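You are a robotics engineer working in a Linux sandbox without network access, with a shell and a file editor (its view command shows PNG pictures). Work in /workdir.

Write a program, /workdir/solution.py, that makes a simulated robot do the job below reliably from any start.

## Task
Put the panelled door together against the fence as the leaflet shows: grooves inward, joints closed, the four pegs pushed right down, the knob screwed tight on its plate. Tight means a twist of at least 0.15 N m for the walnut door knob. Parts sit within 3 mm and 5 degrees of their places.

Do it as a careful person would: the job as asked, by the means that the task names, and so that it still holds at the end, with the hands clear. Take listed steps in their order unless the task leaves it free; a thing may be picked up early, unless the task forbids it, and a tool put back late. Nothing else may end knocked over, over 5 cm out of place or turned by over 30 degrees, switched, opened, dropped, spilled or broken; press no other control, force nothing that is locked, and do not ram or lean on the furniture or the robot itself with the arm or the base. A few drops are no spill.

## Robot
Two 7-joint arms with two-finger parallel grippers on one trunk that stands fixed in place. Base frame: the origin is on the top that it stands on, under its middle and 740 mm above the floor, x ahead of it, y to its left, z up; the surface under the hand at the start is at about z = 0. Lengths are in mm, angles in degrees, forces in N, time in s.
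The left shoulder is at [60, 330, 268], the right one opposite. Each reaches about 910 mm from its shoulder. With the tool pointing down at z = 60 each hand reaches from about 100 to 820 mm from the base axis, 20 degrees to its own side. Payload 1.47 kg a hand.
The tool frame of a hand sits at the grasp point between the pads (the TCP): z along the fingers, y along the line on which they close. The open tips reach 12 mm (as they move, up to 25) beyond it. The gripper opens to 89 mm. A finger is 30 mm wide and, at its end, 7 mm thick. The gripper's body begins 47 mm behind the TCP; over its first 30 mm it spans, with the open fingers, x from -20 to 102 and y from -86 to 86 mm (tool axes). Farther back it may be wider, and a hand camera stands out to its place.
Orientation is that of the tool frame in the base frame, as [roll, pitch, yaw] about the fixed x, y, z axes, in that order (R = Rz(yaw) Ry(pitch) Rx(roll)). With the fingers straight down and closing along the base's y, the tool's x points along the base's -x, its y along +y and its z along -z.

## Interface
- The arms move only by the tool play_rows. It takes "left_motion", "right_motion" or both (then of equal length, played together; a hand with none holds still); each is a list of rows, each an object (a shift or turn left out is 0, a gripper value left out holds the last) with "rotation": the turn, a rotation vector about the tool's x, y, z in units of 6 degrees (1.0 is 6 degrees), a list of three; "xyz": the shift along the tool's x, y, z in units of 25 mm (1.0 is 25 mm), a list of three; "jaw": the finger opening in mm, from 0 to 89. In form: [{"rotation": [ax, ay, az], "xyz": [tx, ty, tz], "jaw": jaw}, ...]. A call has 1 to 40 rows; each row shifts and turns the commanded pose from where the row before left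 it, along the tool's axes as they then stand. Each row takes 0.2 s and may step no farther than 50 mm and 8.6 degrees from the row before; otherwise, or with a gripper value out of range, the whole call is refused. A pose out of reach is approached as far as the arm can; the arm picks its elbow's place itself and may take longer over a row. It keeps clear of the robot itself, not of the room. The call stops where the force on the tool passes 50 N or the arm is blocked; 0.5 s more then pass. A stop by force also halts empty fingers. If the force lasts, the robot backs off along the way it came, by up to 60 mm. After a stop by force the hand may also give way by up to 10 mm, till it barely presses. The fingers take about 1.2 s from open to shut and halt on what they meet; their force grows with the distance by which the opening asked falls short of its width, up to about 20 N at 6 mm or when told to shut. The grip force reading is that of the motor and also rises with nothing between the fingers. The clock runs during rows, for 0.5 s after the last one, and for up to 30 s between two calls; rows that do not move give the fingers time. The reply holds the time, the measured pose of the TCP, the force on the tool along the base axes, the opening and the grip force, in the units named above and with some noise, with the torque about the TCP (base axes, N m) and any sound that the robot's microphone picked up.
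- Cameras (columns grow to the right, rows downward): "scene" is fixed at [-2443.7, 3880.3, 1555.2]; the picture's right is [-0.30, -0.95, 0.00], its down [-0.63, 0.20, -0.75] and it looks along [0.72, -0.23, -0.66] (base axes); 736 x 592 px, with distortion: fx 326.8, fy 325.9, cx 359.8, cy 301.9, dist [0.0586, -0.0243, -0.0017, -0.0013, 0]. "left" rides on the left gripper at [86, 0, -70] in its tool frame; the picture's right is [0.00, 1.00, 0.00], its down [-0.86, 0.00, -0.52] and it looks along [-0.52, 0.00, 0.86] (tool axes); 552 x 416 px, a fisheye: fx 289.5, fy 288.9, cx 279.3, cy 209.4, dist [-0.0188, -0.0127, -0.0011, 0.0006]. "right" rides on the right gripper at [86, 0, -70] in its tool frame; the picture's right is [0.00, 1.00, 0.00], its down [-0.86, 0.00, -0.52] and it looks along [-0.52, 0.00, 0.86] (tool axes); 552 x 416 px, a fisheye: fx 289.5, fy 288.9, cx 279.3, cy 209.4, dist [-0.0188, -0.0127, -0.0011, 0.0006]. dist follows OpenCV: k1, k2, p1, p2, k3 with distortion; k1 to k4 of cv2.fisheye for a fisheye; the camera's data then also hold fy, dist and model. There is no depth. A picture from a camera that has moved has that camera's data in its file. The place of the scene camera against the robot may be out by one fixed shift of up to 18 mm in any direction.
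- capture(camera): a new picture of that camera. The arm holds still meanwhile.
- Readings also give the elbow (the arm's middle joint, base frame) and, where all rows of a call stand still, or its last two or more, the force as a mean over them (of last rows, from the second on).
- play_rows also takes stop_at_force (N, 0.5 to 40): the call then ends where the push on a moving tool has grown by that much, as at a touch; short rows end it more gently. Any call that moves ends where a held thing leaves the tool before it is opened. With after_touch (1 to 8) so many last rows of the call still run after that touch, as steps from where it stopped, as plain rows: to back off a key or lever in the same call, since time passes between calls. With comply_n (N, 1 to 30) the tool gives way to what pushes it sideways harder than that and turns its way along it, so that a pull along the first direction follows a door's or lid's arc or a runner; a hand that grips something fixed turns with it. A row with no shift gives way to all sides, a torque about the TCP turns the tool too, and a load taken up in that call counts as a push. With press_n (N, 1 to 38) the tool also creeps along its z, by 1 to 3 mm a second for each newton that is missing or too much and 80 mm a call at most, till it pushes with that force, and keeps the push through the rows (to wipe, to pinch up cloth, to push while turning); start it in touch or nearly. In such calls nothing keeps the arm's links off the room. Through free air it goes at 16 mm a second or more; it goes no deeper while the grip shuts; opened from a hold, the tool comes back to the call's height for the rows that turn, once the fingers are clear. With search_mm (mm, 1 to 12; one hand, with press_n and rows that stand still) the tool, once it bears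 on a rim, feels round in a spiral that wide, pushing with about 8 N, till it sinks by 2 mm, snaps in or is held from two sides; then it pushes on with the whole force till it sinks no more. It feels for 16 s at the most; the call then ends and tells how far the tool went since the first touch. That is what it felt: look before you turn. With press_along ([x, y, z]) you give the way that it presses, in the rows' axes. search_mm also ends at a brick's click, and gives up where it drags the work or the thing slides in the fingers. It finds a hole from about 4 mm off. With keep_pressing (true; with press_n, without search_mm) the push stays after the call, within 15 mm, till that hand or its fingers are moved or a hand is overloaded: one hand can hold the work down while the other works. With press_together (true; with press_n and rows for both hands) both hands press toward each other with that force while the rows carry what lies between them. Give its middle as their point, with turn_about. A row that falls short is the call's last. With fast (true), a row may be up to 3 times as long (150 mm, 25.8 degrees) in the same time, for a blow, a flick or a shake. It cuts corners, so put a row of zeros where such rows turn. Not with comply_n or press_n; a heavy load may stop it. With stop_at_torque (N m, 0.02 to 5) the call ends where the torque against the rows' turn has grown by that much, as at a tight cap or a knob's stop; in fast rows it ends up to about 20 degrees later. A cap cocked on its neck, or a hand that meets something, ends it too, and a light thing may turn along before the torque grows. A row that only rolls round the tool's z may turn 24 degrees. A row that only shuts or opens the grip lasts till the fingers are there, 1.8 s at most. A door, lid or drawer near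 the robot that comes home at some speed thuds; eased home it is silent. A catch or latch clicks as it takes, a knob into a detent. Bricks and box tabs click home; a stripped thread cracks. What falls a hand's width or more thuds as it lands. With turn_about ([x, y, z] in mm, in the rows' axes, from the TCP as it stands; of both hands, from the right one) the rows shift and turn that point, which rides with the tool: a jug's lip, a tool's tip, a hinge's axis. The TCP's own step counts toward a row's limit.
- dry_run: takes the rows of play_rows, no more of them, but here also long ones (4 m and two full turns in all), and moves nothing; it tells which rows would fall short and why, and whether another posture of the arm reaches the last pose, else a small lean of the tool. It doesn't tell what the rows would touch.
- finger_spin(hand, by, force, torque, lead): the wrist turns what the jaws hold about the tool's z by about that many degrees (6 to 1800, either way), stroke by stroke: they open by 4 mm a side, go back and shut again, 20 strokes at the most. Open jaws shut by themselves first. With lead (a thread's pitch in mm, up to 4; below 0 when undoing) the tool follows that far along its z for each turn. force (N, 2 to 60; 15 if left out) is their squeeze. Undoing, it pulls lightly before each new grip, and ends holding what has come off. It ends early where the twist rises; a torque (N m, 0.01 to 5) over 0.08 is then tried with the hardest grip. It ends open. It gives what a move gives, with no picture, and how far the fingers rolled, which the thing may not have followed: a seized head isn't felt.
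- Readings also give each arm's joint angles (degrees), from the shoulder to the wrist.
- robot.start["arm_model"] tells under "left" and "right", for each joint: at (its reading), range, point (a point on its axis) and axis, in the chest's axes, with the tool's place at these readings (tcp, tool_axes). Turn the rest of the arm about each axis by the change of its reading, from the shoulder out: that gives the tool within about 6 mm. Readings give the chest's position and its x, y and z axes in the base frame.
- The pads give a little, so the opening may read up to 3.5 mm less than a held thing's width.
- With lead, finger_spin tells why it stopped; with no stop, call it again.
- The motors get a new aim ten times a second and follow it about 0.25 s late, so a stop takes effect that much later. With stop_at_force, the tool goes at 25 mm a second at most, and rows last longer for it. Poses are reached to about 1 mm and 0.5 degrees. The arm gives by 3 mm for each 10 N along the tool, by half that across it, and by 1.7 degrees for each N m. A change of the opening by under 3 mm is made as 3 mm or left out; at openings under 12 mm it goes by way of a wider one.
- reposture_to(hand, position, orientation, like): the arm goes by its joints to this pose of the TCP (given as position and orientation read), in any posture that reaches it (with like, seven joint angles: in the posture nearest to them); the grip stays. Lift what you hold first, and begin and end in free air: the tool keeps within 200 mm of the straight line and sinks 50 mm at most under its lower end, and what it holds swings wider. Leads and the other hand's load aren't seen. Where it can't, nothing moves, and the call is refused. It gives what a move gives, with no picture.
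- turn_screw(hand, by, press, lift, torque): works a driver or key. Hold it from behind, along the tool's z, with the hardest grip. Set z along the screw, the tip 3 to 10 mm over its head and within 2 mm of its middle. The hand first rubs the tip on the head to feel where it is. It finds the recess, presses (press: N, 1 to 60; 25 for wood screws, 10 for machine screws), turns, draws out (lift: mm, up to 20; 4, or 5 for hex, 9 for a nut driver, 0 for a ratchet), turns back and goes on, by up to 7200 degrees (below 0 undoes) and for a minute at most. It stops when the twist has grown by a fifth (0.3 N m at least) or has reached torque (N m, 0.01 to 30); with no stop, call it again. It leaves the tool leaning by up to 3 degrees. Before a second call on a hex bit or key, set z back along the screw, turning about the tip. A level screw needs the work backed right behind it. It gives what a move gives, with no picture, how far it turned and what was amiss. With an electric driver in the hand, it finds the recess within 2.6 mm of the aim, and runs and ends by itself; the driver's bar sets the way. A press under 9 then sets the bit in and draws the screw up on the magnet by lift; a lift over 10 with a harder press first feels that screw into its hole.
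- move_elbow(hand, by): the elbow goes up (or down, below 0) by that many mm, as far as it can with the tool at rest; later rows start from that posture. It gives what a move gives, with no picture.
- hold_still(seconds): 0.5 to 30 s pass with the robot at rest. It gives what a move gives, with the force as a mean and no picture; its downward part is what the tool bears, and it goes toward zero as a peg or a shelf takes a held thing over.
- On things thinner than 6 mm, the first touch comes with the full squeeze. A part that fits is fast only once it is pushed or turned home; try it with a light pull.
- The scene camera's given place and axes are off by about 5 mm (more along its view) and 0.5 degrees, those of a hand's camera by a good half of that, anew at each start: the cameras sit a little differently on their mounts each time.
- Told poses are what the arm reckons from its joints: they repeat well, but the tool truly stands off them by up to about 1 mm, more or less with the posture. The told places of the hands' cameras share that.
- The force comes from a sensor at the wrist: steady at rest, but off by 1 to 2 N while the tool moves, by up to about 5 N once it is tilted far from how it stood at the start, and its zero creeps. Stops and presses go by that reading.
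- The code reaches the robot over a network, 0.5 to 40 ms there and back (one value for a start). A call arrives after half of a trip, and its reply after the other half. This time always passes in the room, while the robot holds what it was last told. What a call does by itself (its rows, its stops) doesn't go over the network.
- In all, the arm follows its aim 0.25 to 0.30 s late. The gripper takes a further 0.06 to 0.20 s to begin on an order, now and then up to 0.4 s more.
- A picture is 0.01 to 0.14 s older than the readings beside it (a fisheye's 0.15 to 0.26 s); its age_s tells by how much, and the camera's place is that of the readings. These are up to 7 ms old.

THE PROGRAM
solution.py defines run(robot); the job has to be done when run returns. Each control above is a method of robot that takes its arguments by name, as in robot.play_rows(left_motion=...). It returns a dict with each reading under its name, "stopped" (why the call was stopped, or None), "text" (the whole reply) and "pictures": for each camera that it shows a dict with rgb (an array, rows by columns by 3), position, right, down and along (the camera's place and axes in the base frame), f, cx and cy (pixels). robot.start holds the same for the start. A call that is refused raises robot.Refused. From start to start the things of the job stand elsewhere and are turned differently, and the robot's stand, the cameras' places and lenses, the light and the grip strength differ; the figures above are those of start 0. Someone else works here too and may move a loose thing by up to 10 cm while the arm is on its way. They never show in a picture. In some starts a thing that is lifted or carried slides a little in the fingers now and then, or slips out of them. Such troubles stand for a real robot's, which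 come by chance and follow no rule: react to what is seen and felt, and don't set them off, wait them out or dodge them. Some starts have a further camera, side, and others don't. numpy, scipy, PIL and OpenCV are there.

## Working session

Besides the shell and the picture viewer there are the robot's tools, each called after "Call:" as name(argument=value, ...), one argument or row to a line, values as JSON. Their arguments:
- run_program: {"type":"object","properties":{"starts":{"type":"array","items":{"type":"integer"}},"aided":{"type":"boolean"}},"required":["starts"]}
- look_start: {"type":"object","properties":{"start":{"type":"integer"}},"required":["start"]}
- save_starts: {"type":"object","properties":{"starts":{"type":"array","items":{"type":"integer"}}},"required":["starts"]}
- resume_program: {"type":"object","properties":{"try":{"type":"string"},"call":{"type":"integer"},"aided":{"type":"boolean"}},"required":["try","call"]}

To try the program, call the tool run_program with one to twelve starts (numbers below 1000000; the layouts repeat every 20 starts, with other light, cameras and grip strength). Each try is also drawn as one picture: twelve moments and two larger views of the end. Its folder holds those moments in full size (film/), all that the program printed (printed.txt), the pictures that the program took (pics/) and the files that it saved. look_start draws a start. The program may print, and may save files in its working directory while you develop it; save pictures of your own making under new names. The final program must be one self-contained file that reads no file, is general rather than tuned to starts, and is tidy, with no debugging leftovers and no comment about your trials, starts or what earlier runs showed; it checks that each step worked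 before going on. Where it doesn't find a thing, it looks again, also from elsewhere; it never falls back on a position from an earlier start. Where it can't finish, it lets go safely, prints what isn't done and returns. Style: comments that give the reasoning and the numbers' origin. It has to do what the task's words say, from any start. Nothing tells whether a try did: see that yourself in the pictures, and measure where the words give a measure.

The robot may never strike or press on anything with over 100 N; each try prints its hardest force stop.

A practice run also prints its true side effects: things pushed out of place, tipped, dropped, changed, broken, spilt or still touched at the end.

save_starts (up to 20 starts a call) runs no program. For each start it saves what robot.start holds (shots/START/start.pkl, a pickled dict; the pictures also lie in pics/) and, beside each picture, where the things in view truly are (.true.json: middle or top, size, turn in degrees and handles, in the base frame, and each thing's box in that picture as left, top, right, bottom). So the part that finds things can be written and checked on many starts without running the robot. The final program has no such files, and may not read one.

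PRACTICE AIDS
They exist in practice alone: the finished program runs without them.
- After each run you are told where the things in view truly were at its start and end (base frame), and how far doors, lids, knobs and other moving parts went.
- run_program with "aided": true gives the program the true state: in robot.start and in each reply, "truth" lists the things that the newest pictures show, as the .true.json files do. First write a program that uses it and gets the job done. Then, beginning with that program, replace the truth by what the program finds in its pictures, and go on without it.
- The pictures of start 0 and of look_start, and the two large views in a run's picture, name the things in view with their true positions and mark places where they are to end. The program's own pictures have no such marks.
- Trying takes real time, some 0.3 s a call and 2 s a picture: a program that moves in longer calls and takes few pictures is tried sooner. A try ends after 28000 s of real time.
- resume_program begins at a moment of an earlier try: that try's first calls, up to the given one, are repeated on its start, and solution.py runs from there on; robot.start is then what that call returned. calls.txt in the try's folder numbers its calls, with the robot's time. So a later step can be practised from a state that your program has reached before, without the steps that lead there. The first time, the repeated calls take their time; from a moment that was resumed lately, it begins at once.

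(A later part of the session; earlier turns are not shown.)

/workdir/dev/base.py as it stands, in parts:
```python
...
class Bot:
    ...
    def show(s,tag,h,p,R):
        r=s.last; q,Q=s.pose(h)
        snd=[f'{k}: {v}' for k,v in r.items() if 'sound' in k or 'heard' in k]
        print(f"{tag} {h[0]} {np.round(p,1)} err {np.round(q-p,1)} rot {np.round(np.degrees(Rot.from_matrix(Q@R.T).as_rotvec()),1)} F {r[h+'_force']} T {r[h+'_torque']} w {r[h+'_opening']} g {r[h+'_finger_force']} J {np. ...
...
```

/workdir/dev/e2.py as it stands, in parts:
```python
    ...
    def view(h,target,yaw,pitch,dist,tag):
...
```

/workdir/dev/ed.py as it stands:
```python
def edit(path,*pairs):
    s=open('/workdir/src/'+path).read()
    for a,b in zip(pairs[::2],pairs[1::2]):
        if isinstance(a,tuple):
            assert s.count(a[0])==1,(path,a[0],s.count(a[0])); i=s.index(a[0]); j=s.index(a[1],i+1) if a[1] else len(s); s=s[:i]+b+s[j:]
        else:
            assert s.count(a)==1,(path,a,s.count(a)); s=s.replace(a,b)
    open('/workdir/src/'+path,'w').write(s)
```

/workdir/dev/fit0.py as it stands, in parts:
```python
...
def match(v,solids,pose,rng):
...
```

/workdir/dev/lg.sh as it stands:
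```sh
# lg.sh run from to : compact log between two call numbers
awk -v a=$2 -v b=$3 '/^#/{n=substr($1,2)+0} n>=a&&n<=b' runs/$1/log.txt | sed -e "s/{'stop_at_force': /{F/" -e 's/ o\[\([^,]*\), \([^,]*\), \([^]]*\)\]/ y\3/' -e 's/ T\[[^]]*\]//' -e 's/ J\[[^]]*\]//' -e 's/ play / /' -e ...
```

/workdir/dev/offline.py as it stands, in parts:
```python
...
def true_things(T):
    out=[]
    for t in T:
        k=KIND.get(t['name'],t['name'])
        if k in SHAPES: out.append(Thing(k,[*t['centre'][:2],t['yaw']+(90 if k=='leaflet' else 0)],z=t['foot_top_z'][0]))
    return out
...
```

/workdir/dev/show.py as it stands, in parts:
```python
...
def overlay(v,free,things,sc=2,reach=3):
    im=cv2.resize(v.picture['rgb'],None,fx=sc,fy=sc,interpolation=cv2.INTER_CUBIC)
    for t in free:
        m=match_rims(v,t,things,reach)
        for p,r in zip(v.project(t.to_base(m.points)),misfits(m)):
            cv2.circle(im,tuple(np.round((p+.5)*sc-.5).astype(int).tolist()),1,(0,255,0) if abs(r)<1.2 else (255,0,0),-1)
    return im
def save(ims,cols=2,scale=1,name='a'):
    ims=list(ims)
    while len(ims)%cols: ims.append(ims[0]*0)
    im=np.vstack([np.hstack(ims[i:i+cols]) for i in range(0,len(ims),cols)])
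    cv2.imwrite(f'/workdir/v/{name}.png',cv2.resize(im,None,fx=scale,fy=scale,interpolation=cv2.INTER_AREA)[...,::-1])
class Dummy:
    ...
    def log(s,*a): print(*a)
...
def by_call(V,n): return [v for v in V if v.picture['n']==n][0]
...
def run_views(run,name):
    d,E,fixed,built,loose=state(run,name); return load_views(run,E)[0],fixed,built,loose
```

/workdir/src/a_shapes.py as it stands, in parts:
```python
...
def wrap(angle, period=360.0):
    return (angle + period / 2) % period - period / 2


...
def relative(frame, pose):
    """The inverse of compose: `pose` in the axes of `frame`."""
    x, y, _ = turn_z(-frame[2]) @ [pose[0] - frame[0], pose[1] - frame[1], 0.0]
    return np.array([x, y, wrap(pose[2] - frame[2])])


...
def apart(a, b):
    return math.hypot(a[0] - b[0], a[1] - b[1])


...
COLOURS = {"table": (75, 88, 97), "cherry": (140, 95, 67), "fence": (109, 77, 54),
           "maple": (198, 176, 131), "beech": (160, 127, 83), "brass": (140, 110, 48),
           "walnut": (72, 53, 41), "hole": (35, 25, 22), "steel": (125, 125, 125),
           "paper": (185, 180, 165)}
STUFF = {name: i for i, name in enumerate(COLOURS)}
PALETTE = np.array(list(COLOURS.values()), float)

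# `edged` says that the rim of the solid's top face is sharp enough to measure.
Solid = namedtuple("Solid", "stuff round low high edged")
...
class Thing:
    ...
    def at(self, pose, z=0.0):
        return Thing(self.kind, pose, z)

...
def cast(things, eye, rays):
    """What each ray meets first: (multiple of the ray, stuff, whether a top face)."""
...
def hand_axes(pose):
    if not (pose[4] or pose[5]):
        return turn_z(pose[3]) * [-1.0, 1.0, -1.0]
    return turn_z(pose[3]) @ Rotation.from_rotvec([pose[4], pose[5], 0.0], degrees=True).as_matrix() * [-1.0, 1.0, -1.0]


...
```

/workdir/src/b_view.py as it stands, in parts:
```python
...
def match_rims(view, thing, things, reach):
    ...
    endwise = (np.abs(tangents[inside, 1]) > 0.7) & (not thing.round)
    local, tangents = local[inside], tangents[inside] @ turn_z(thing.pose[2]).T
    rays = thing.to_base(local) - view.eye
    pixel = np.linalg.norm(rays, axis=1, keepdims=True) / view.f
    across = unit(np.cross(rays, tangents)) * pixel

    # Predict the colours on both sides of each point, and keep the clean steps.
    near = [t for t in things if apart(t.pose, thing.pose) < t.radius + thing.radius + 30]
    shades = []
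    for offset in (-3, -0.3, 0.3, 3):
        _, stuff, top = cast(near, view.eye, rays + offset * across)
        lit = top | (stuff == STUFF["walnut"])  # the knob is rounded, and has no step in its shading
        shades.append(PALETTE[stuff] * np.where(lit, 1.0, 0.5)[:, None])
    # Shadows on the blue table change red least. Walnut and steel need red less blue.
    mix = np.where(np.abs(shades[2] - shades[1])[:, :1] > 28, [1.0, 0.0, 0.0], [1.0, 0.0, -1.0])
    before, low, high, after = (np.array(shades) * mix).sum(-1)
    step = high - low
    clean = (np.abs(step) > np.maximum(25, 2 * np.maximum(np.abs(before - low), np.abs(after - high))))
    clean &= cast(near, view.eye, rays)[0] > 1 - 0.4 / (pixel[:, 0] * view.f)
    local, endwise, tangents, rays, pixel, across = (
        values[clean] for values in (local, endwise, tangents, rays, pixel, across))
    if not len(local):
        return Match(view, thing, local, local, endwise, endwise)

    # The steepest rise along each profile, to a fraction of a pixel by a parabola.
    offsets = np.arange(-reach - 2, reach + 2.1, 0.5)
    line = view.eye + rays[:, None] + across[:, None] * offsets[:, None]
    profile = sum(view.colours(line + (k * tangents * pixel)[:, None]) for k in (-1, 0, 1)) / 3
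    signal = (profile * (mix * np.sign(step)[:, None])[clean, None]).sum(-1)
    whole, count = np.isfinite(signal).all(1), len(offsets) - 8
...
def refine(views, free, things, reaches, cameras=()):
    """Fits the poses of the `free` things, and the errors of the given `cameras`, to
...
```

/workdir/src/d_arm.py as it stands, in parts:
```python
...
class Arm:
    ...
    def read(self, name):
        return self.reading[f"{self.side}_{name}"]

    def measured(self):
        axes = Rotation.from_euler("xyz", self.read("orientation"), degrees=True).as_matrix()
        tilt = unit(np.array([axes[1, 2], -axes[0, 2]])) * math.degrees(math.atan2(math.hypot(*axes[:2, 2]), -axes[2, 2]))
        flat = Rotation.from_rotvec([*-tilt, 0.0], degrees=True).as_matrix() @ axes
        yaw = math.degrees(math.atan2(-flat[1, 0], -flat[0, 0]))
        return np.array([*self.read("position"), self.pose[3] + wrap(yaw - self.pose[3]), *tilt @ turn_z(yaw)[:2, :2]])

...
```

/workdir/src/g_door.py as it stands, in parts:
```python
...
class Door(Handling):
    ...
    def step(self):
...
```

View /workdir/start0/pics/000_right.png

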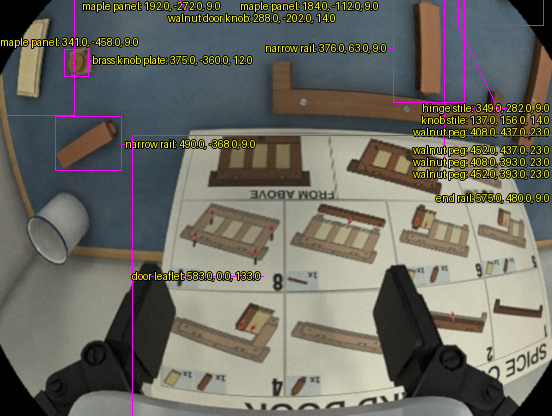

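```bash
cd /workdir; cat dev/log.py dev/offline.py; cat dev/dry.sh; nproc; free -g | head -2; du -sh runs; ls runs/018_start44 | head -50
```

```text
import pickle, time
np.set_printoptions(precision=2,suppress=True,linewidth=200)
class Spy:
    """wraps the robot: logs every call and keeps pictures"""
    def __init__(s,robot,start=None):
        s._r=robot; s.Refused=robot.Refused; s.start=start or robot.start; s.pics=[]; s.n=0; s.last=dict(robot.start); s.f=open('log.txt','w'); s.tag=''; s.truth=None
    def log(s,*a): print(*a,file=s.f,flush=True)
    def __getattr__(s,name):
        fn=getattr(s._r,name)
        def call(**k):
            r=fn(**k); s.n+=1
            if r.get('truth'): s.truth=r['truth']
            if name=='capture':
                h=k['camera']; p=dict(r['pictures'][h]); p.update(hand=h,n=s.n,tag=s.tag,truth=r.get('truth'),reading={a:b for a,b in s.last.items() if a.startswith(h)})
                s.pics.append(p); s.log(f"#{s.n} capture {h} -> pic {len(s.pics)-1}")
            elif name!='dry_run':
                s.last=r; h=k.get('hand') or ('left' if 'left_motion' in k else 'right')
                o={a:b for a,b in k.items() if 'motion' not in a and a not in('hand','like','position','orientation')}
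                extra={a:b for a,b in r.items() if not a.startswith(('left','right','chest','head')) and a not in('text','clock','stopped','truth','pictures')}
                g=lambda n:r[h+'_'+n]
                s.log(f"#{s.n} {name[:4]} {h[0]} {o or ''} t{r['clock']} p{g('position')} o{g('orientation')} F{g('force')} T{g('torque')} w{g('opening')} g{g('finger_force')} J{[int(x) for x in g('joint angles')]} e{[int(x) for x in g('elbow')]} {(r['stopped'] or '')[:150]} {extra or ''}")
            return r
        return call
    def save(s): pickle.dump(s.pics,open('pics.pkl','wb'))
# loads the final-style sources for offline tests
import glob,pickle,time,sys
for f in sorted(glob.glob('/workdir/src/*.py')): exec(compile(open(f).read(),f,'exec'))
np.set_printoptions(precision=2,suppress=True,linewidth=200)
sys.path.insert(0,'/workdir')
from plot_layouts import things as layout_things
KIND={'maple panel':'panel','walnut peg':'peg','brass knob plate':'plate','walnut door knob':'knob','door leaflet':'leaflet'}
def true_things(T):
    out=[]
    for t in T:
        k=KIND.get(t['name'],t['name'])
        if k in SHAPES: out.append(Thing(k,[*t['centre'][:2],t['yaw']+(90 if k=='leaflet' else 0)],z=t['foot_top_z'][0]))
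    return out
def layout(s):
    T=true_things(layout_things(s%20)); p=[t for t in T if t.kind=='plate'][0].pose
    return T+[Thing('fence',[p[0]+65,p[1]+400,0]),Thing('peg block',[p[0]+55,p[1]+775,0])]
def load_views(run,errors=None):
    errors=errors or {'left':np.zeros(6),'right':np.zeros(6)}; V=[]
    for p in pickle.load(open(run+'/pics.pkl','rb')):
        h=p['hand']; r=p['reading']; a=Arm.__new__(Arm); a.side=h; a.reading=r; a.pose=np.zeros(6)
        v=View(p,errors[h],a.measured(),r[h+'_opening']); v.hand=h; v.tool=a.measured(); V.append(v)
    return V,errors
cd /workdir; export OMP_NUM_THREADS=1; (timeout 560 python3 dev/dry.py q 0 1 2 3 4 5 6 7 8 9 > v/d1.txt 2>&1 &  timeout 560 python3 dev/dry.py q 10 11 12 13 14 15 16 17 18 19 > v/d2.txt 2>&1; wait); cat v/d1.txt v/d2.txt
2
               total        used        free      shared  buff/cache   available
Mem:               3           0           3           0           0           3
2.4G	runs
calls.txt
film
film.png
log.txt
pics
pics.pkl
printed.txt
solution.py
state_1.pkl
state_2.pkl
state_3.pkl
state_4.pkl
state_5.pkl
state_6.pkl
state_7.pkl
state_8.pkl
state_9.pkl
state_r315.pkl
state_r347.pkl
state_r409.pkl
state_r445.pkl
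state_r481.pkl
state_r518.pkl
state_r554.pkl
state_r589.pkl
state_r651.pkl
```

```bash
cd /workdir; for r in runs/018_*; do echo == $r; grep -n "RETRY" $r/log.txt | cut -c1-190; done
```

```text
== runs/018_start21
269:RETRY the narrow rail is not where it was build>step>fit>settle><genexpr>>advance>inspect>measure
300:RETRY the narrow rail is not where it was build>step>fit>settle><genexpr>>advance>inspect>measure
331:RETRY the narrow rail is not where it was build>step>fit>settle><genexpr>>advance>inspect>measure
363:RETRY the narrow rail is not where it was build>step>fit>settle><genexpr>>advance>inspect>measure
394:RETRY the narrow rail is not where it was build>step>fit>settle><genexpr>>advance>inspect>measure
425:RETRY the narrow rail is not where it was build>step>fit>settle><genexpr>>advance>inspect>measure
456:RETRY the narrow rail is not where it was build>step>fit>settle><genexpr>>advance>inspect>measure
488:RETRY the narrow rail is not where it was build>step>fit>settle><genexpr>>advance>inspect>measure
521:RETRY the narrow rail is not where it was build>step>fit>settle><genexpr>>advance>inspect>measure
553:RETRY the narrow rail is not where it was build>step>fit>settle><genexpr>>advance>inspect>measure
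584:RETRY the narrow rail is not where it was build>step>fit>settle><genexpr>>advance>inspect>measure
617:RETRY the narrow rail is not where it was build>step>fit>settle><genexpr>>advance>inspect>measure
649:RETRY the narrow rail is not where it was build>step>fit>settle><genexpr>>advance>inspect>measure
681:RETRY the narrow rail is not where it was build>step>fit>settle><genexpr>>advance>inspect>measure
684:RETRY too much went wrong run>build
== runs/018_start23
175:RETRY the move was stopped: stopped in row 4 (right hand): the held thing left the tool; the commanded pose is now the measured one build>step>fit>bring>lay>travel>follow
597:RETRY the hinge stile is not where it was build>step>peg>hold_over>measure
648:RETRY the hinge stile is not where it was build>step>peg>hold_over>measure
837:RETRY the knob is not tight build>step>knob
874:RETRY the knob stile is not where it was build>step>knob>hold_over>measure
920:RETRY the knob stile is not where it was build>step>knob>hold_over>measure
999:RETRY cannot find: knob stile, end rail, peg, plate, knob run>build>survey
== runs/018_start26
53:RETRY the move was stopped: stopped in row 2 (right hand): the held thing left the tool; the commanded pose is now the measured one build>step>fit>make_room>bring>fetch>take>follow
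771:RETRY the knob is not tight build>step>knob
775:RETRY no clear way for the hand build>survey>overview>view_from>rise>travel
779:RETRY no clear way for the hand build>survey>overview>view_from>rise>travel
783:RETRY no clear way for the hand build>survey>overview>view_from>rise>travel
787:RETRY no clear way for the hand build>survey>overview>view_from>rise>travel
791:RETRY no clear way for the hand build>survey>overview>view_from>rise>travel
795:RETRY no clear way for the hand build>survey>overview>view_from>rise>travel
799:RETRY no clear way for the hand build>survey>overview>view_from>rise>travel
803:RETRY no clear way for the hand build>survey>overview>view_from>rise>travel
807:RETRY no clear way for the hand build>survey>overview>view_from>rise>travel
811:RETRY no clear way for the hand build>survey>overview>view_from>rise>travel
815:RETRY no clear way for the hand build>survey>overview>view_from>rise>travel
819:RETRY no clear way for the hand build>survey>overview>view_from>rise>travel
822:RETRY too much went wrong run>build
== runs/018_start33
66:RETRY the hinge stile is not where it was build>step>fit>bring>fetch>take>sight>measure
632:RETRY the hinge stile is not where it was build>step>peg>hold_over>measure
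680:RETRY the hinge stile is not where it was build>step>peg>hold_over>measure
727:RETRY the hinge stile is not where it was build>step>peg>hold_over>measure
774:RETRY the hinge stile is not where it was build>step>peg>hold_over>measure
822:RETRY the hinge stile is not where it was build>step>peg>hold_over>measure
870:RETRY the hinge stile is not where it was build>step>peg>hold_over>measure
918:RETRY the hinge stile is not where it was build>step>peg>hold_over>measure
967:RETRY the hinge stile is not where it was build>step>peg>hold_over>measure
1015:RETRY the hinge stile is not where it was build>step>peg>hold_over>measure
1064:RETRY the hinge stile is not where it was build>step>peg>hold_over>measure
1112:RETRY the hinge stile is not where it was build>step>peg>hold_over>measure
1159:RETRY the hinge stile is not where it was build>step>peg>hold_over>measure
1207:RETRY the hinge stile is not where it was build>step>peg>hold_over>measure
1219:RETRY too much went wrong run>build
== runs/018_start37
639:RETRY the move was stopped: stopped in row 7 (right hand): the held thing left the tool; the commanded pose is now the measured one build>step>peg>hold_over>travel>follow
718:RETRY cannot find: peg run>build>survey
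== runs/018_start42
== runs/018_start44
546:RETRY the end rail does not go home build>step>fit>settle
594:RETRY the move was stopped: stopped in row 8 (right hand): the held thing left the tool; the commanded pose is now the measured one build>step>fit>bring>lay>travel>follow
687:RETRY the hinge stile is not where it was build>step>peg>hold_over>measure
738:RETRY the hinge stile is not where it was build>step>peg>hold_over>measure
789:RETRY the hinge stile is not where it was build>step>peg>hold_over>measure
841:RETRY the hinge stile is not where it was build>step>peg>hold_over>measure
892:RETRY the hinge stile is not where it was build>step>peg>hold_over>measure
944:RETRY the hinge stile is not where it was build>step>peg>hold_over>measure
1022:RETRY cannot find: peg run>build>survey
== runs/018_start48
53:RETRY the move was stopped: stopped in row 8 (right hand): the held thing left the tool; the commanded pose is now the measured one build>step>fit>bring>lay>travel>follow
286:RETRY the move was stopped: stopped in row 5 (right hand): the held thing left the tool; the commanded pose is now the measured one build>step>fit>bring>lay>travel>follow
648:RETRY the move was stopped: stopped in row 2 (left hand): the held thing left the tool; the commanded pose is now the measured one build>step>peg>hold_over>fetch>take>follow
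720:RETRY cannot find: peg run>build>survey
== runs/018_start49
564:RETRY the hinge stile is not where it was build>step>peg>hold_over>measure
637:RETRY the hinge stile is not where it was build>step>peg>hold_over>measure
685:RETRY the hinge stile is not where it was build>step>peg>hold_over>measure
== runs/018_start51
```

```bash
cd /workdir; tail -3 runs/018_start37/calls.txt; grep -c . runs/018_start37/calls.txt; sed -n 380,388p runs/018_start37/calls.txt; W=170 sh dev/lg.sh 018_start21 240 270 x
```

```text
450 864.4 s capture
451 868.2 s play_rows
452 868.2 s capture
452
380 757.1 s play_rows
381 758.2 s play_rows
382 759.2 s play_rows
383 761.3 s play_rows
384 762.5 s play_rows
385 763.7 s play_rows
386 764.9 s play_rows
387 768.5 s play_rows
388 769.9 s play_rows
#240 r t467.6 p[445.6,-258.0,319.7] y31.5 F[-0.7,-0.6,-0.6] w88.9 g0.1 
#241 r t469.3 p[438.5,-111.6,320.2] y0.3 F[-0.6,-0.6,-0.2] w88.9 g0.0 
#242 cap right -> pic 61
#243 r t472.3 p[369.7,-251.0,320.2] y-79.7 F[-0.4,0.1,-0.4] w88.9 g0.1 
#244 cap right -> pic 62
#245 r t475.1 p[387.9,-418.1,429.6] y-15.1 F[-0.7,0.0,-0.8] w88.9 g0.0 
#246 l t477.2 p[440.2,178.9,319.6] y-0.1 F[0.3,0.1,0.1] w88.9 g0.2 
#247 cap left -> pic 63
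#248 l t481.1 p[470.3,229.5,319.6] y-109.9 F[0.2,-0.1,-0.2] w88.9 g0.0 
#249 cap left -> pic 64
> identify ..
 missing [] built 3 knob stile[368. 279.8 90.2] end rail[607.4 396.1 119.5] narrow rail[398.5 -76.9 -0.2] narrow rail[ 459.1 -350.5 45. ] panel[ 331.6 -566.8 74.8] panel[
> fit 3
> inspect 3 narrow rail[398.5 -76.9 -0.2] ..
#250 l t487.8 p[419.6,-77.2,94.8] y0.0 F[0.3,0.2,0.0] w60.1 g0.2 
#251 cap left -> pic 65
RETRY the narrow rail is not where it was build>step>fit>settle><genexpr>>advance>inspect>measure
> let_go
=== state r251 after call 251
> survey
#252 l t492.0 p[388.0,242.4,319.8] y-15.2 F[0.3,-0.1,0.0] w60.1 g0.0 
#253 l t493.9 p[387.8,417.9,430.0] y14.9 F[0.3,-0.3,-0.1] w60.1 g0.0 
#254 move l {'by': 60} t495.4 p[387.9,418.1,429.7] y14.9 F[0.4,-0.2,0.1] w60.1 g0.1 
#255 r t497.8 p[400.1,-170.0,319.6] y0.0 F[-0.8,-0.5,-0.4] w88.9 g0.0 
#256 cap right -> pic 66
#257 r t499.7 p[426.2,-424.2,319.3] y6.7 F[-0.8,-0.2,-0.5] w88.9 g0.1 
#258 r t502.1 p[439.9,-549.9,319.5] y9.7 F[-0.9,-0.2,-0.5] w88.9 g0.0 
#259 cap right -> pic 67
#260 r t505.3 p[459.6,-550.7,320.1] y94.1 F[-0.9,-0.1,-0.8] w88.9 g0.1 
#261 cap right -> pic 68
#262 r t508.3 p[446.2,-257.8,319.2] y31.4 F[-0.8,-0.2,-0.8] w88.9 g0.0 
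#263 r t510.1 p[440.2,-111.4,319.0] y0.1 F[-0.7,-0.5,-0.4] w88.9 g0.1 
#264 cap right -> pic 69
#265 r t513.1 p[369.5,-250.9,320.1] y-79.9 F[-0.8,-0.3,-0.2] w88.9 g0.0 
#266 cap right -> pic 70
#267 r t515.7 p[388.1,-418.0,430.5] y-14.9 F[-0.5,-0.4,-0.8] w88.9 g0.1 
#268 l t517.9 p[440.8,178.9,320.1] y0.2 F[0.3,0.0,-0.1] w88.9 g0.1 
#269 cap left -> pic 71
#270 l t521.7 p[470.3,228.7,320.6] y-109.9 F[0.1,-0.2,-0.1] w88.9 g0.1 
```

```bash
cd /workdir; cat > dev/replay.py <<'E'
# replays logged measures with the present code; errors against truth
exec(open('/workdir/dev/show.py').read())
import re,os,collections
R=collections.defaultdict(list); rng=np.random.default_rng(0)
for run in sys.argv[1:]:
    run='runs/'+run; st=sorted((f for f in os.listdir(run) if f.startswith('state')),key=lambda f:os.path.getmtime(run+'/'+f))[-1][6:-4]
    V,fixed,built,loose=run_views(run,st); L=open(run+'/log.txt').read().split('\n'); low=[]; n=0; last=''; seen=set()
    for i,l in enumerate(L):
        m=re.match(r'> (\w+)',l)
        if m and m[1]!='measure': last=m[1] if m[1]!='inspect' else 'inspect'+l.split()[2]
        m=re.match(r'> measure \w+ ([a-z ]+)\[(.*?)\]',l)
        if not m: continue
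        v=by_call(V,int(L[i+1].split()[0][1:])); t=Thing(m[1],[float(x) for x in m[2].split()])
        key=(m[1],last,tuple((t.pose//2).tolist()))
        if key in seen: continue
        seen.add(key)
        T=[x for x in true_things(v.picture['truth']) if x.kind!='leaflet']
        me=[x for x in T if x.kind==t.kind and apart(x.pose,t.pose)<15]
        if not me: continue
        t.z=me[0].z if abs(me[0].z)>1 else 0
        T=[x.at(x.pose+rng.normal(size=3)*[.6,.6,.2],x.z if abs(x.z)>1 else 0) for x in T if x not in me]+[f for f in fixed.values() if f.kind!=t.kind]+[t]
        sh=refine([v],[t],T,(7,4,3))[0]; n+=1
        e=relative(me[0].pose,t.pose); e[2]=0 if t.round else wrap(e[2],180)
        R[t.kind,last if 'insp' in last else 'other'].append([*e,sh])
        if sh<0.7: low.append((v.picture['n'],t.kind,last,round(float(sh),2)))
    print(run,n,low,flush=True)
for k in sorted(R):
    a=np.array(R[k]); print(k,len(a),'rms',np.sqrt((a[:,:3]**2).mean(0)),'max',np.abs(a[:,:3]).max(0),'share min',a[:,3].min().round(2))
E
export OMP_NUM_THREADS=1; time python3 dev/replay.py 018_start21 018_start23 018_start26 018_start33 018_start44 018_start49
```

```text
runs/018_start21 22 [(162, 'narrow rail', 'inspect3', 0.58), (184, 'narrow rail', 'inspect3', 0.53)]
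runs/018_start23 57 [(346, 'hinge stile', 'seize', 0.31), (570, 'knob', 'lay', 0.12)]
runs/018_start26 58 [(79, 'hinge stile', 'take', 0.67), (87, 'hinge stile', 'lay', 0.67), (352, 'hinge stile', 'seize', 0.66), (368, 'hinge stile', 'seize', 0.16)]
runs/018_start33 48 [(169, 'narrow rail', 'inspect3', 0.66), (350, 'hinge stile', 'seize', 0.64), (369, 'hinge stile', 'seize', 0.15)]
runs/018_start44 50 []
runs/018_start49 54 [(209, 'narrow rail', 'inspect5', 0.55), (378, 'hinge stile', 'seize', 0.31)]
('end rail', 'inspect1') 12 rms [0.83 0.8  0.32] max [1.56 1.5  0.52] share min 1.0
('end rail', 'inspect7') 14 rms [1.06 1.22 0.39] max [2.7  1.84 0.7 ] share min 0.93
('end rail', 'other') 39 rms [0.79 0.67 0.34] max [1.9  1.56 0.78] share min 0.94
('hinge stile', 'inspect0') 12 rms [0.64 0.7  0.11] max [1.19 1.43 0.27] share min 1.0
('hinge stile', 'other') 21 rms [0.9  2.3  1.49] max [2.18 7.41 5.8 ] share min 0.15
('knob', 'other') 12 rms [1.12 2.3  0.  ] max [2.65 7.51 0.  ] share min 0.12
('knob stile', 'inspect8') 11 rms [0.48 1.03 0.17] max [0.66 2.02 0.37] share min 0.98
('knob stile', 'other') 26 rms [0.85 0.83 0.27] max [1.88 2.04 0.89] share min 0.93
('narrow rail', 'inspect3') 13 rms [0.91 0.68 0.29] max [2.04 1.37 0.65] share min 0.53
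('narrow rail', 'inspect5') 11 rms [0.62 0.65 0.34] max [1.09 1.3  0.71] share min 0.55
('narrow rail', 'other') 37 rms [0.76 0.68 0.28] max [1.7  2.34 0.67] share min 1.0
('panel', 'inspect2') 12 rms [0.86 0.7  0.3 ] max [2.38 1.27 0.65] share min 1.0
('panel', 'inspect4') 10 rms [0.67 0.71 0.22] max [1.38 1.72 0.58] share min 1.0
('panel', 'inspect6') 10 rms [0.55 0.83 0.33] max [1.24 1.93 0.7 ] share min 0.98
('panel', 'other') 43 rms [0.96 0.79 0.32] max [3.34 1.98 0.66] share min 0.85
('plate', 'other') 6 rms [0.57 0.72 0.  ] max [0.93 1.19 0.  ] share min 1.0
real	0m15.453s
user	0m13.579s
sys	0m1.808s
```

```bash
cd /workdir; python3 - <<'E'
exec(open('dev/ed.py').read())
edit('b_view.py',
'''    shades = []
    for offset in (-3, -0.3, 0.3, 3):
        _, stuff, top = cast(near, view.eye, rays + offset * across)
''','''    shades, stuffs = [], []
    for offset in (-3, -0.3, 0.3, 3):
        _, stuff, top = cast(near, view.eye, rays + offset * across)
        stuffs.append(stuff)
''',
'''    clean &= cast(near, view.eye, rays)[0] > 1 - 0.4 / (pixel[:, 0] * view.f)
''','''    clean &= cast(near, view.eye, rays)[0] > 1 - 0.4 / (pixel[:, 0] * view.f)
    # Where one wood lies against another, the shadow in the joint is stronger than the step.
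    clean &= (stuffs[1] == stuffs[2]) | ~np.isin(stuffs[1:3], BOARD_WOODS).all(0)
''')
edit('a_shapes.py',
'''PALETTE = np.array(list(COLOURS.values()), float)
''','''PALETTE = np.array(list(COLOURS.values()), float)
BOARD_WOODS = [STUFF[name] for name in ("cherry", "fence", "maple")]
''')
E
export OMP_NUM_THREADS=1; time python3 dev/replay.py 018_start21 018_start23 018_start26 018_start33 018_start44 018_start49
```

```text
runs/018_start21 22 []
runs/018_start23 57 [(570, 'knob', 'lay', 0.12)]
runs/018_start26 58 [(79, 'hinge stile', 'take', 0.67), (87, 'hinge stile', 'lay', 0.67), (352, 'hinge stile', 'seize', 0.56), (368, 'hinge stile', 'seize', 0.16)]
runs/018_start33 48 [(369, 'hinge stile', 'seize', 0.14)]
runs/018_start44 50 []
runs/018_start49 54 []
('end rail', 'inspect1') 12 rms [0.83 0.8  0.32] max [1.56 1.5  0.52] share min 1.0
('end rail', 'inspect7') 14 rms [1.04 1.01 0.31] max [2.48 1.84 0.6 ] share min 1.0
('end rail', 'other') 39 rms [0.79 0.67 0.34] max [1.9  1.56 0.78] share min 0.94
('hinge stile', 'inspect0') 12 rms [0.63 0.69 0.11] max [1.19 1.43 0.27] share min 1.0
('hinge stile', 'other') 21 rms [0.9  1.89 1.18] max [2.18 7.41 5.15] share min 0.14
('knob', 'other') 12 rms [1.12 2.3  0.  ] max [2.65 7.51 0.  ] share min 0.12
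('knob stile', 'inspect8') 11 rms [0.48 1.03 0.17] max [0.66 2.02 0.37] share min 0.98
('knob stile', 'other') 26 rms [0.85 0.83 0.27] max [1.88 2.04 0.89] share min 0.93
('narrow rail', 'inspect3') 13 rms [0.92 0.63 0.33] max [2.04 1.28 0.65] share min 1.0
('narrow rail', 'inspect5') 11 rms [0.64 0.62 0.33] max [1.09 1.27 0.71] share min 1.0
('narrow rail', 'other') 37 rms [0.76 0.68 0.28] max [1.7  2.34 0.67] share min 1.0
('panel', 'inspect2') 12 rms [0.86 0.7  0.3 ] max [2.38 1.27 0.65] share min 1.0
('panel', 'inspect4') 10 rms [0.67 0.71 0.22] max [1.38 1.72 0.58] share min 1.0
('panel', 'inspect6') 10 rms [0.55 0.83 0.33] max [1.24 1.93 0.7 ] share min 0.98
('panel', 'other') 43 rms [0.96 0.79 0.32] max [3.34 1.98 0.66] share min 0.85
('plate', 'other') 6 rms [0.57 0.72 0.  ] max [0.93 1.19 0.  ] share min 1.0
real	0m18.549s
user	0m16.911s
sys	0m1.615s
```

```bash
cd /workdir; cat > /tmp/a.py <<'E'
exec(open('/workdir/dev/show.py').read())
ims=[]
for run,st,ns in (('018_start26','14',(79,352,368)),('018_start33','11',(369,))):
    V,fixed,built,loose=run_views('runs/'+run,st)
    for n in ns:
        v=by_call(V,n); T=[x for x in true_things(v.picture['truth']) if x.kind!='leaflet']
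        h=[t for t in T if t.kind=='hinge stile']
        ims.append(overlay(v,h,T+list(fixed.values()),sc=1.5))
save(ims)
E
ls runs/018_start26/state* runs/018_start33/state_1* | tr '\n' ' '; python3 /tmp/a.py
```

```text
runs/018_start26/state_1.pkl runs/018_start26/state_10.pkl runs/018_start26/state_11.pkl runs/018_start26/state_12.pkl runs/018_start26/state_13.pkl runs/018_start26/state_14.pkl runs/018_start26/state_2.pkl runs/018_start26/state_3.pkl runs/018_start26/state_4.pkl runs/018_start26/state_5.pkl runs/018_start26/state_6.pkl runs/018_start26/state_7.pkl runs/018_start26/state_8.pkl runs/018_start26/state_9.pkl runs/018_start26/state_r46.pkl runs/018_start26/state_r464.pkl runs/018_start33/state_1.pkl runs/018_start33/state_10.pkl Traceback (most recent call last):
  File "/tmp/a.py", line 4, in <module>
    V,fixed,built,loose=run_views('runs/'+run,st)
                        ~~~~~~~~~^^^^^^^^^^^^^^^^
  File "<string>", line 43, in run_views
  File "<string>", line 4, in state
FileNotFoundError: [Errno 2] No such file or directory: 'runs/018_start33/state_11.pkl'
```

```bash
cd /workdir; sed -i "s/'018_start33','11'/'018_start33','10'/" /tmp/a.py; python3 /tmp/a.py
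```

```text
(no output)
```

View /workdir/v/a.png

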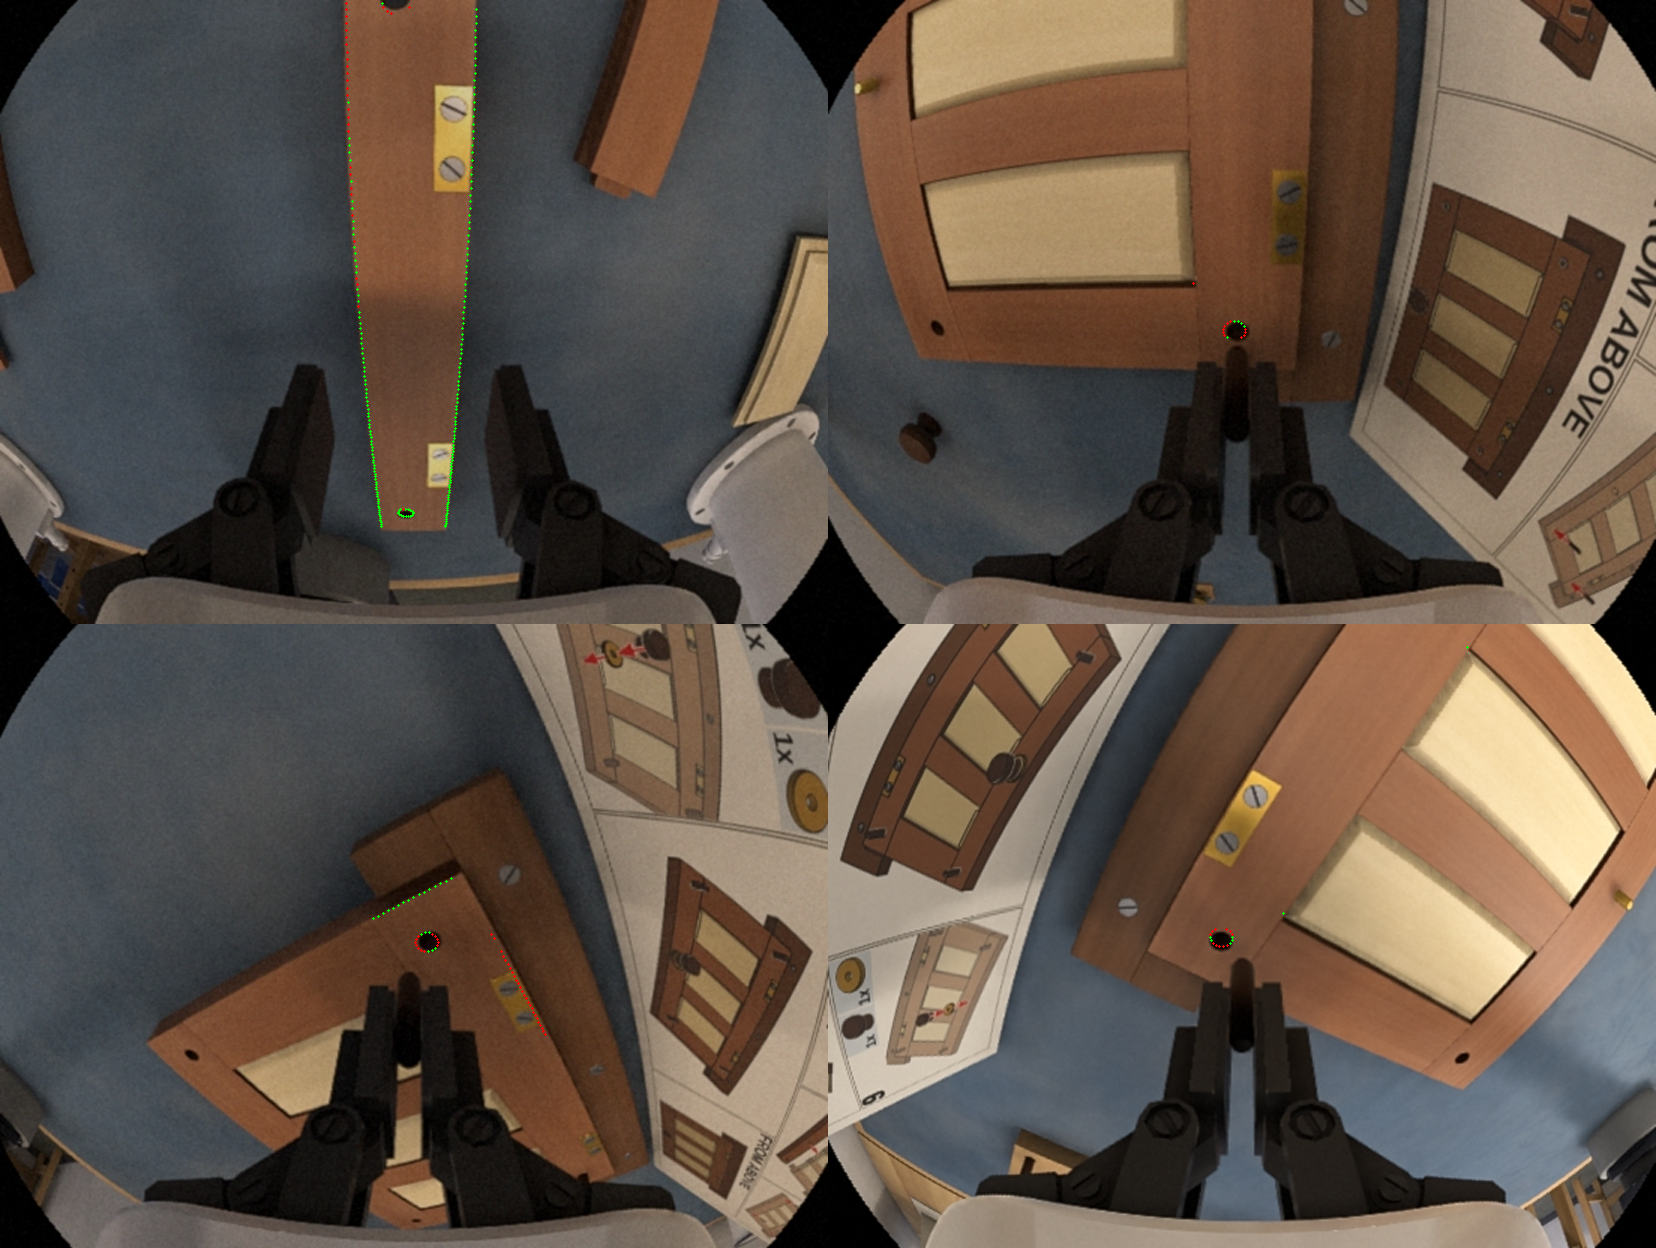

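```bash
cd /workdir; cat > /tmp/a.py <<'E'
exec(open('/workdir/dev/offline.py').read())
for run in sorted(glob.glob('runs/018*')):
    out=[]
    for p in pickle.load(open(run+'/pics.pkl','rb')):
        h=p['hand']; r=p['reading']; a=Arm.__new__(Arm); a.side=h; a.reading=r; a.pose=np.zeros(6); m=a.measured()
        for t in p['truth'] or []:
            if any(w in t['name'] for w in('peg','plate','door knob')) and t['foot_top_z'][0]>24 and apart(t['centre'],m)<15:
                l=(np.array(t['centre'])-m[:3])@hand_axes(m)
                out.append(f"{p['n']}{t['name'].split()[-1][:2]}({l[0]:.1f},{l[1]:.1f},{l[2]:.1f})t{t['tilt']}")
    print(run[-2:],' '.join(out))
E
python3 /tmp/a.py
```

```text
21 
23 346pe(1.6,-0.3,30.1)t1 382pe(-0.2,-0.3,31.2)t1 418pe(0.3,0.8,30.5)t1 434pe(-1.1,-1.2,30.6)t1 449pe(-0.2,-0.7,30.3)t1 464pe(-0.2,-0.1,29.6)t1 480pl(1.3,0.2,23.4)t1 498kn(1.9,0.2,21.3)t0 531pl(-1.3,0.5,37.1)t7 531kn(-0.0,0.1,22.1)t7 559pl(-1.3,-1.1,63.4)t9 559kn(0.5,-0.0,47.4)t9 564pl(-2.5,1.4,39.2)t9 564kn(-0.7,0.2,23.2)t9 570kn(-11.1,-8.0,63.8)t2
26 352pe(0.5,-0.2,30.1)t1 368pe(-1.3,-1.4,29.6)t1 383pe(-1.8,-0.2,30.1)t1 402pe(0.6,0.8,29.7)t1 425pl(-0.4,-0.5,23.5)t1 457kn(-0.8,-0.6,20.9)t0
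33 350pe(0.8,0.5,29.8)t0 369pe(3.7,0.6,29.5)t1 402pe(2.5,-0.1,30.0)t1 434pe(2.3,-0.1,29.7)t1 466pe(3.0,0.3,29.8)t1 499pe(2.6,-0.2,29.6)t0 532pe(3.8,-0.1,30.2)t1 565pe(3.7,0.2,29.9)t0 599pe(3.8,0.0,29.7)t0 632pe(3.6,-0.2,29.6)t0 666pe(2.7,0.6,28.9)t1 699pe(1.8,0.9,29.1)t0 731pe(2.8,-0.2,29.5)t1 764pe(2.6,0.6,29.1)t0
37 368pe(-0.8,0.4,30.6)t1
42 324pe(1.4,-0.3,29.6)t1 339pe(-0.8,-0.3,28.9)t1 354pe(1.1,-0.3,29.4)t1 370pe(0.7,0.3,29.2)t1 390pl(1.5,-0.6,24.4)t1 405kn(1.1,-0.4,21.2)t1
44 402pe(-0.2,0.6,30.3)t1 438pe(-2.0,0.9,30.0)t0 474pe(-0.3,0.6,31.2)t1 511pe(-0.7,0.5,30.0)t0 547pe(0.0,1.2,30.2)t0 584pe(-1.3,0.6,30.8)t0
48 369pe(0.3,-0.4,30.3)t1
49 329pe(0.8,-0.1,30.5)t1 363pe(1.3,-0.1,29.4)t0 378pe(0.9,0.3,28.8)t1 411pe(1.1,0.1,28.9)t1 443pe(0.2,0.7,30.4)t0 458pe(1.2,-0.2,29.0)t1 474pe(0.4,-0.0,30.2)t1 494pl(0.8,-0.4,23.5)t0 508kn(-0.4,-0.0,21.7)t1
51 343pe(0.7,-0.2,29.6)t1 358pe(1.4,-0.3,30.3)t1 373pe(0.0,-0.7,30.4)t1 389pe(-0.5,-0.2,30.0)t0 410pl(-0.5,0.3,23.7)t0 425kn(1.4,-0.1,21.8)t1
```

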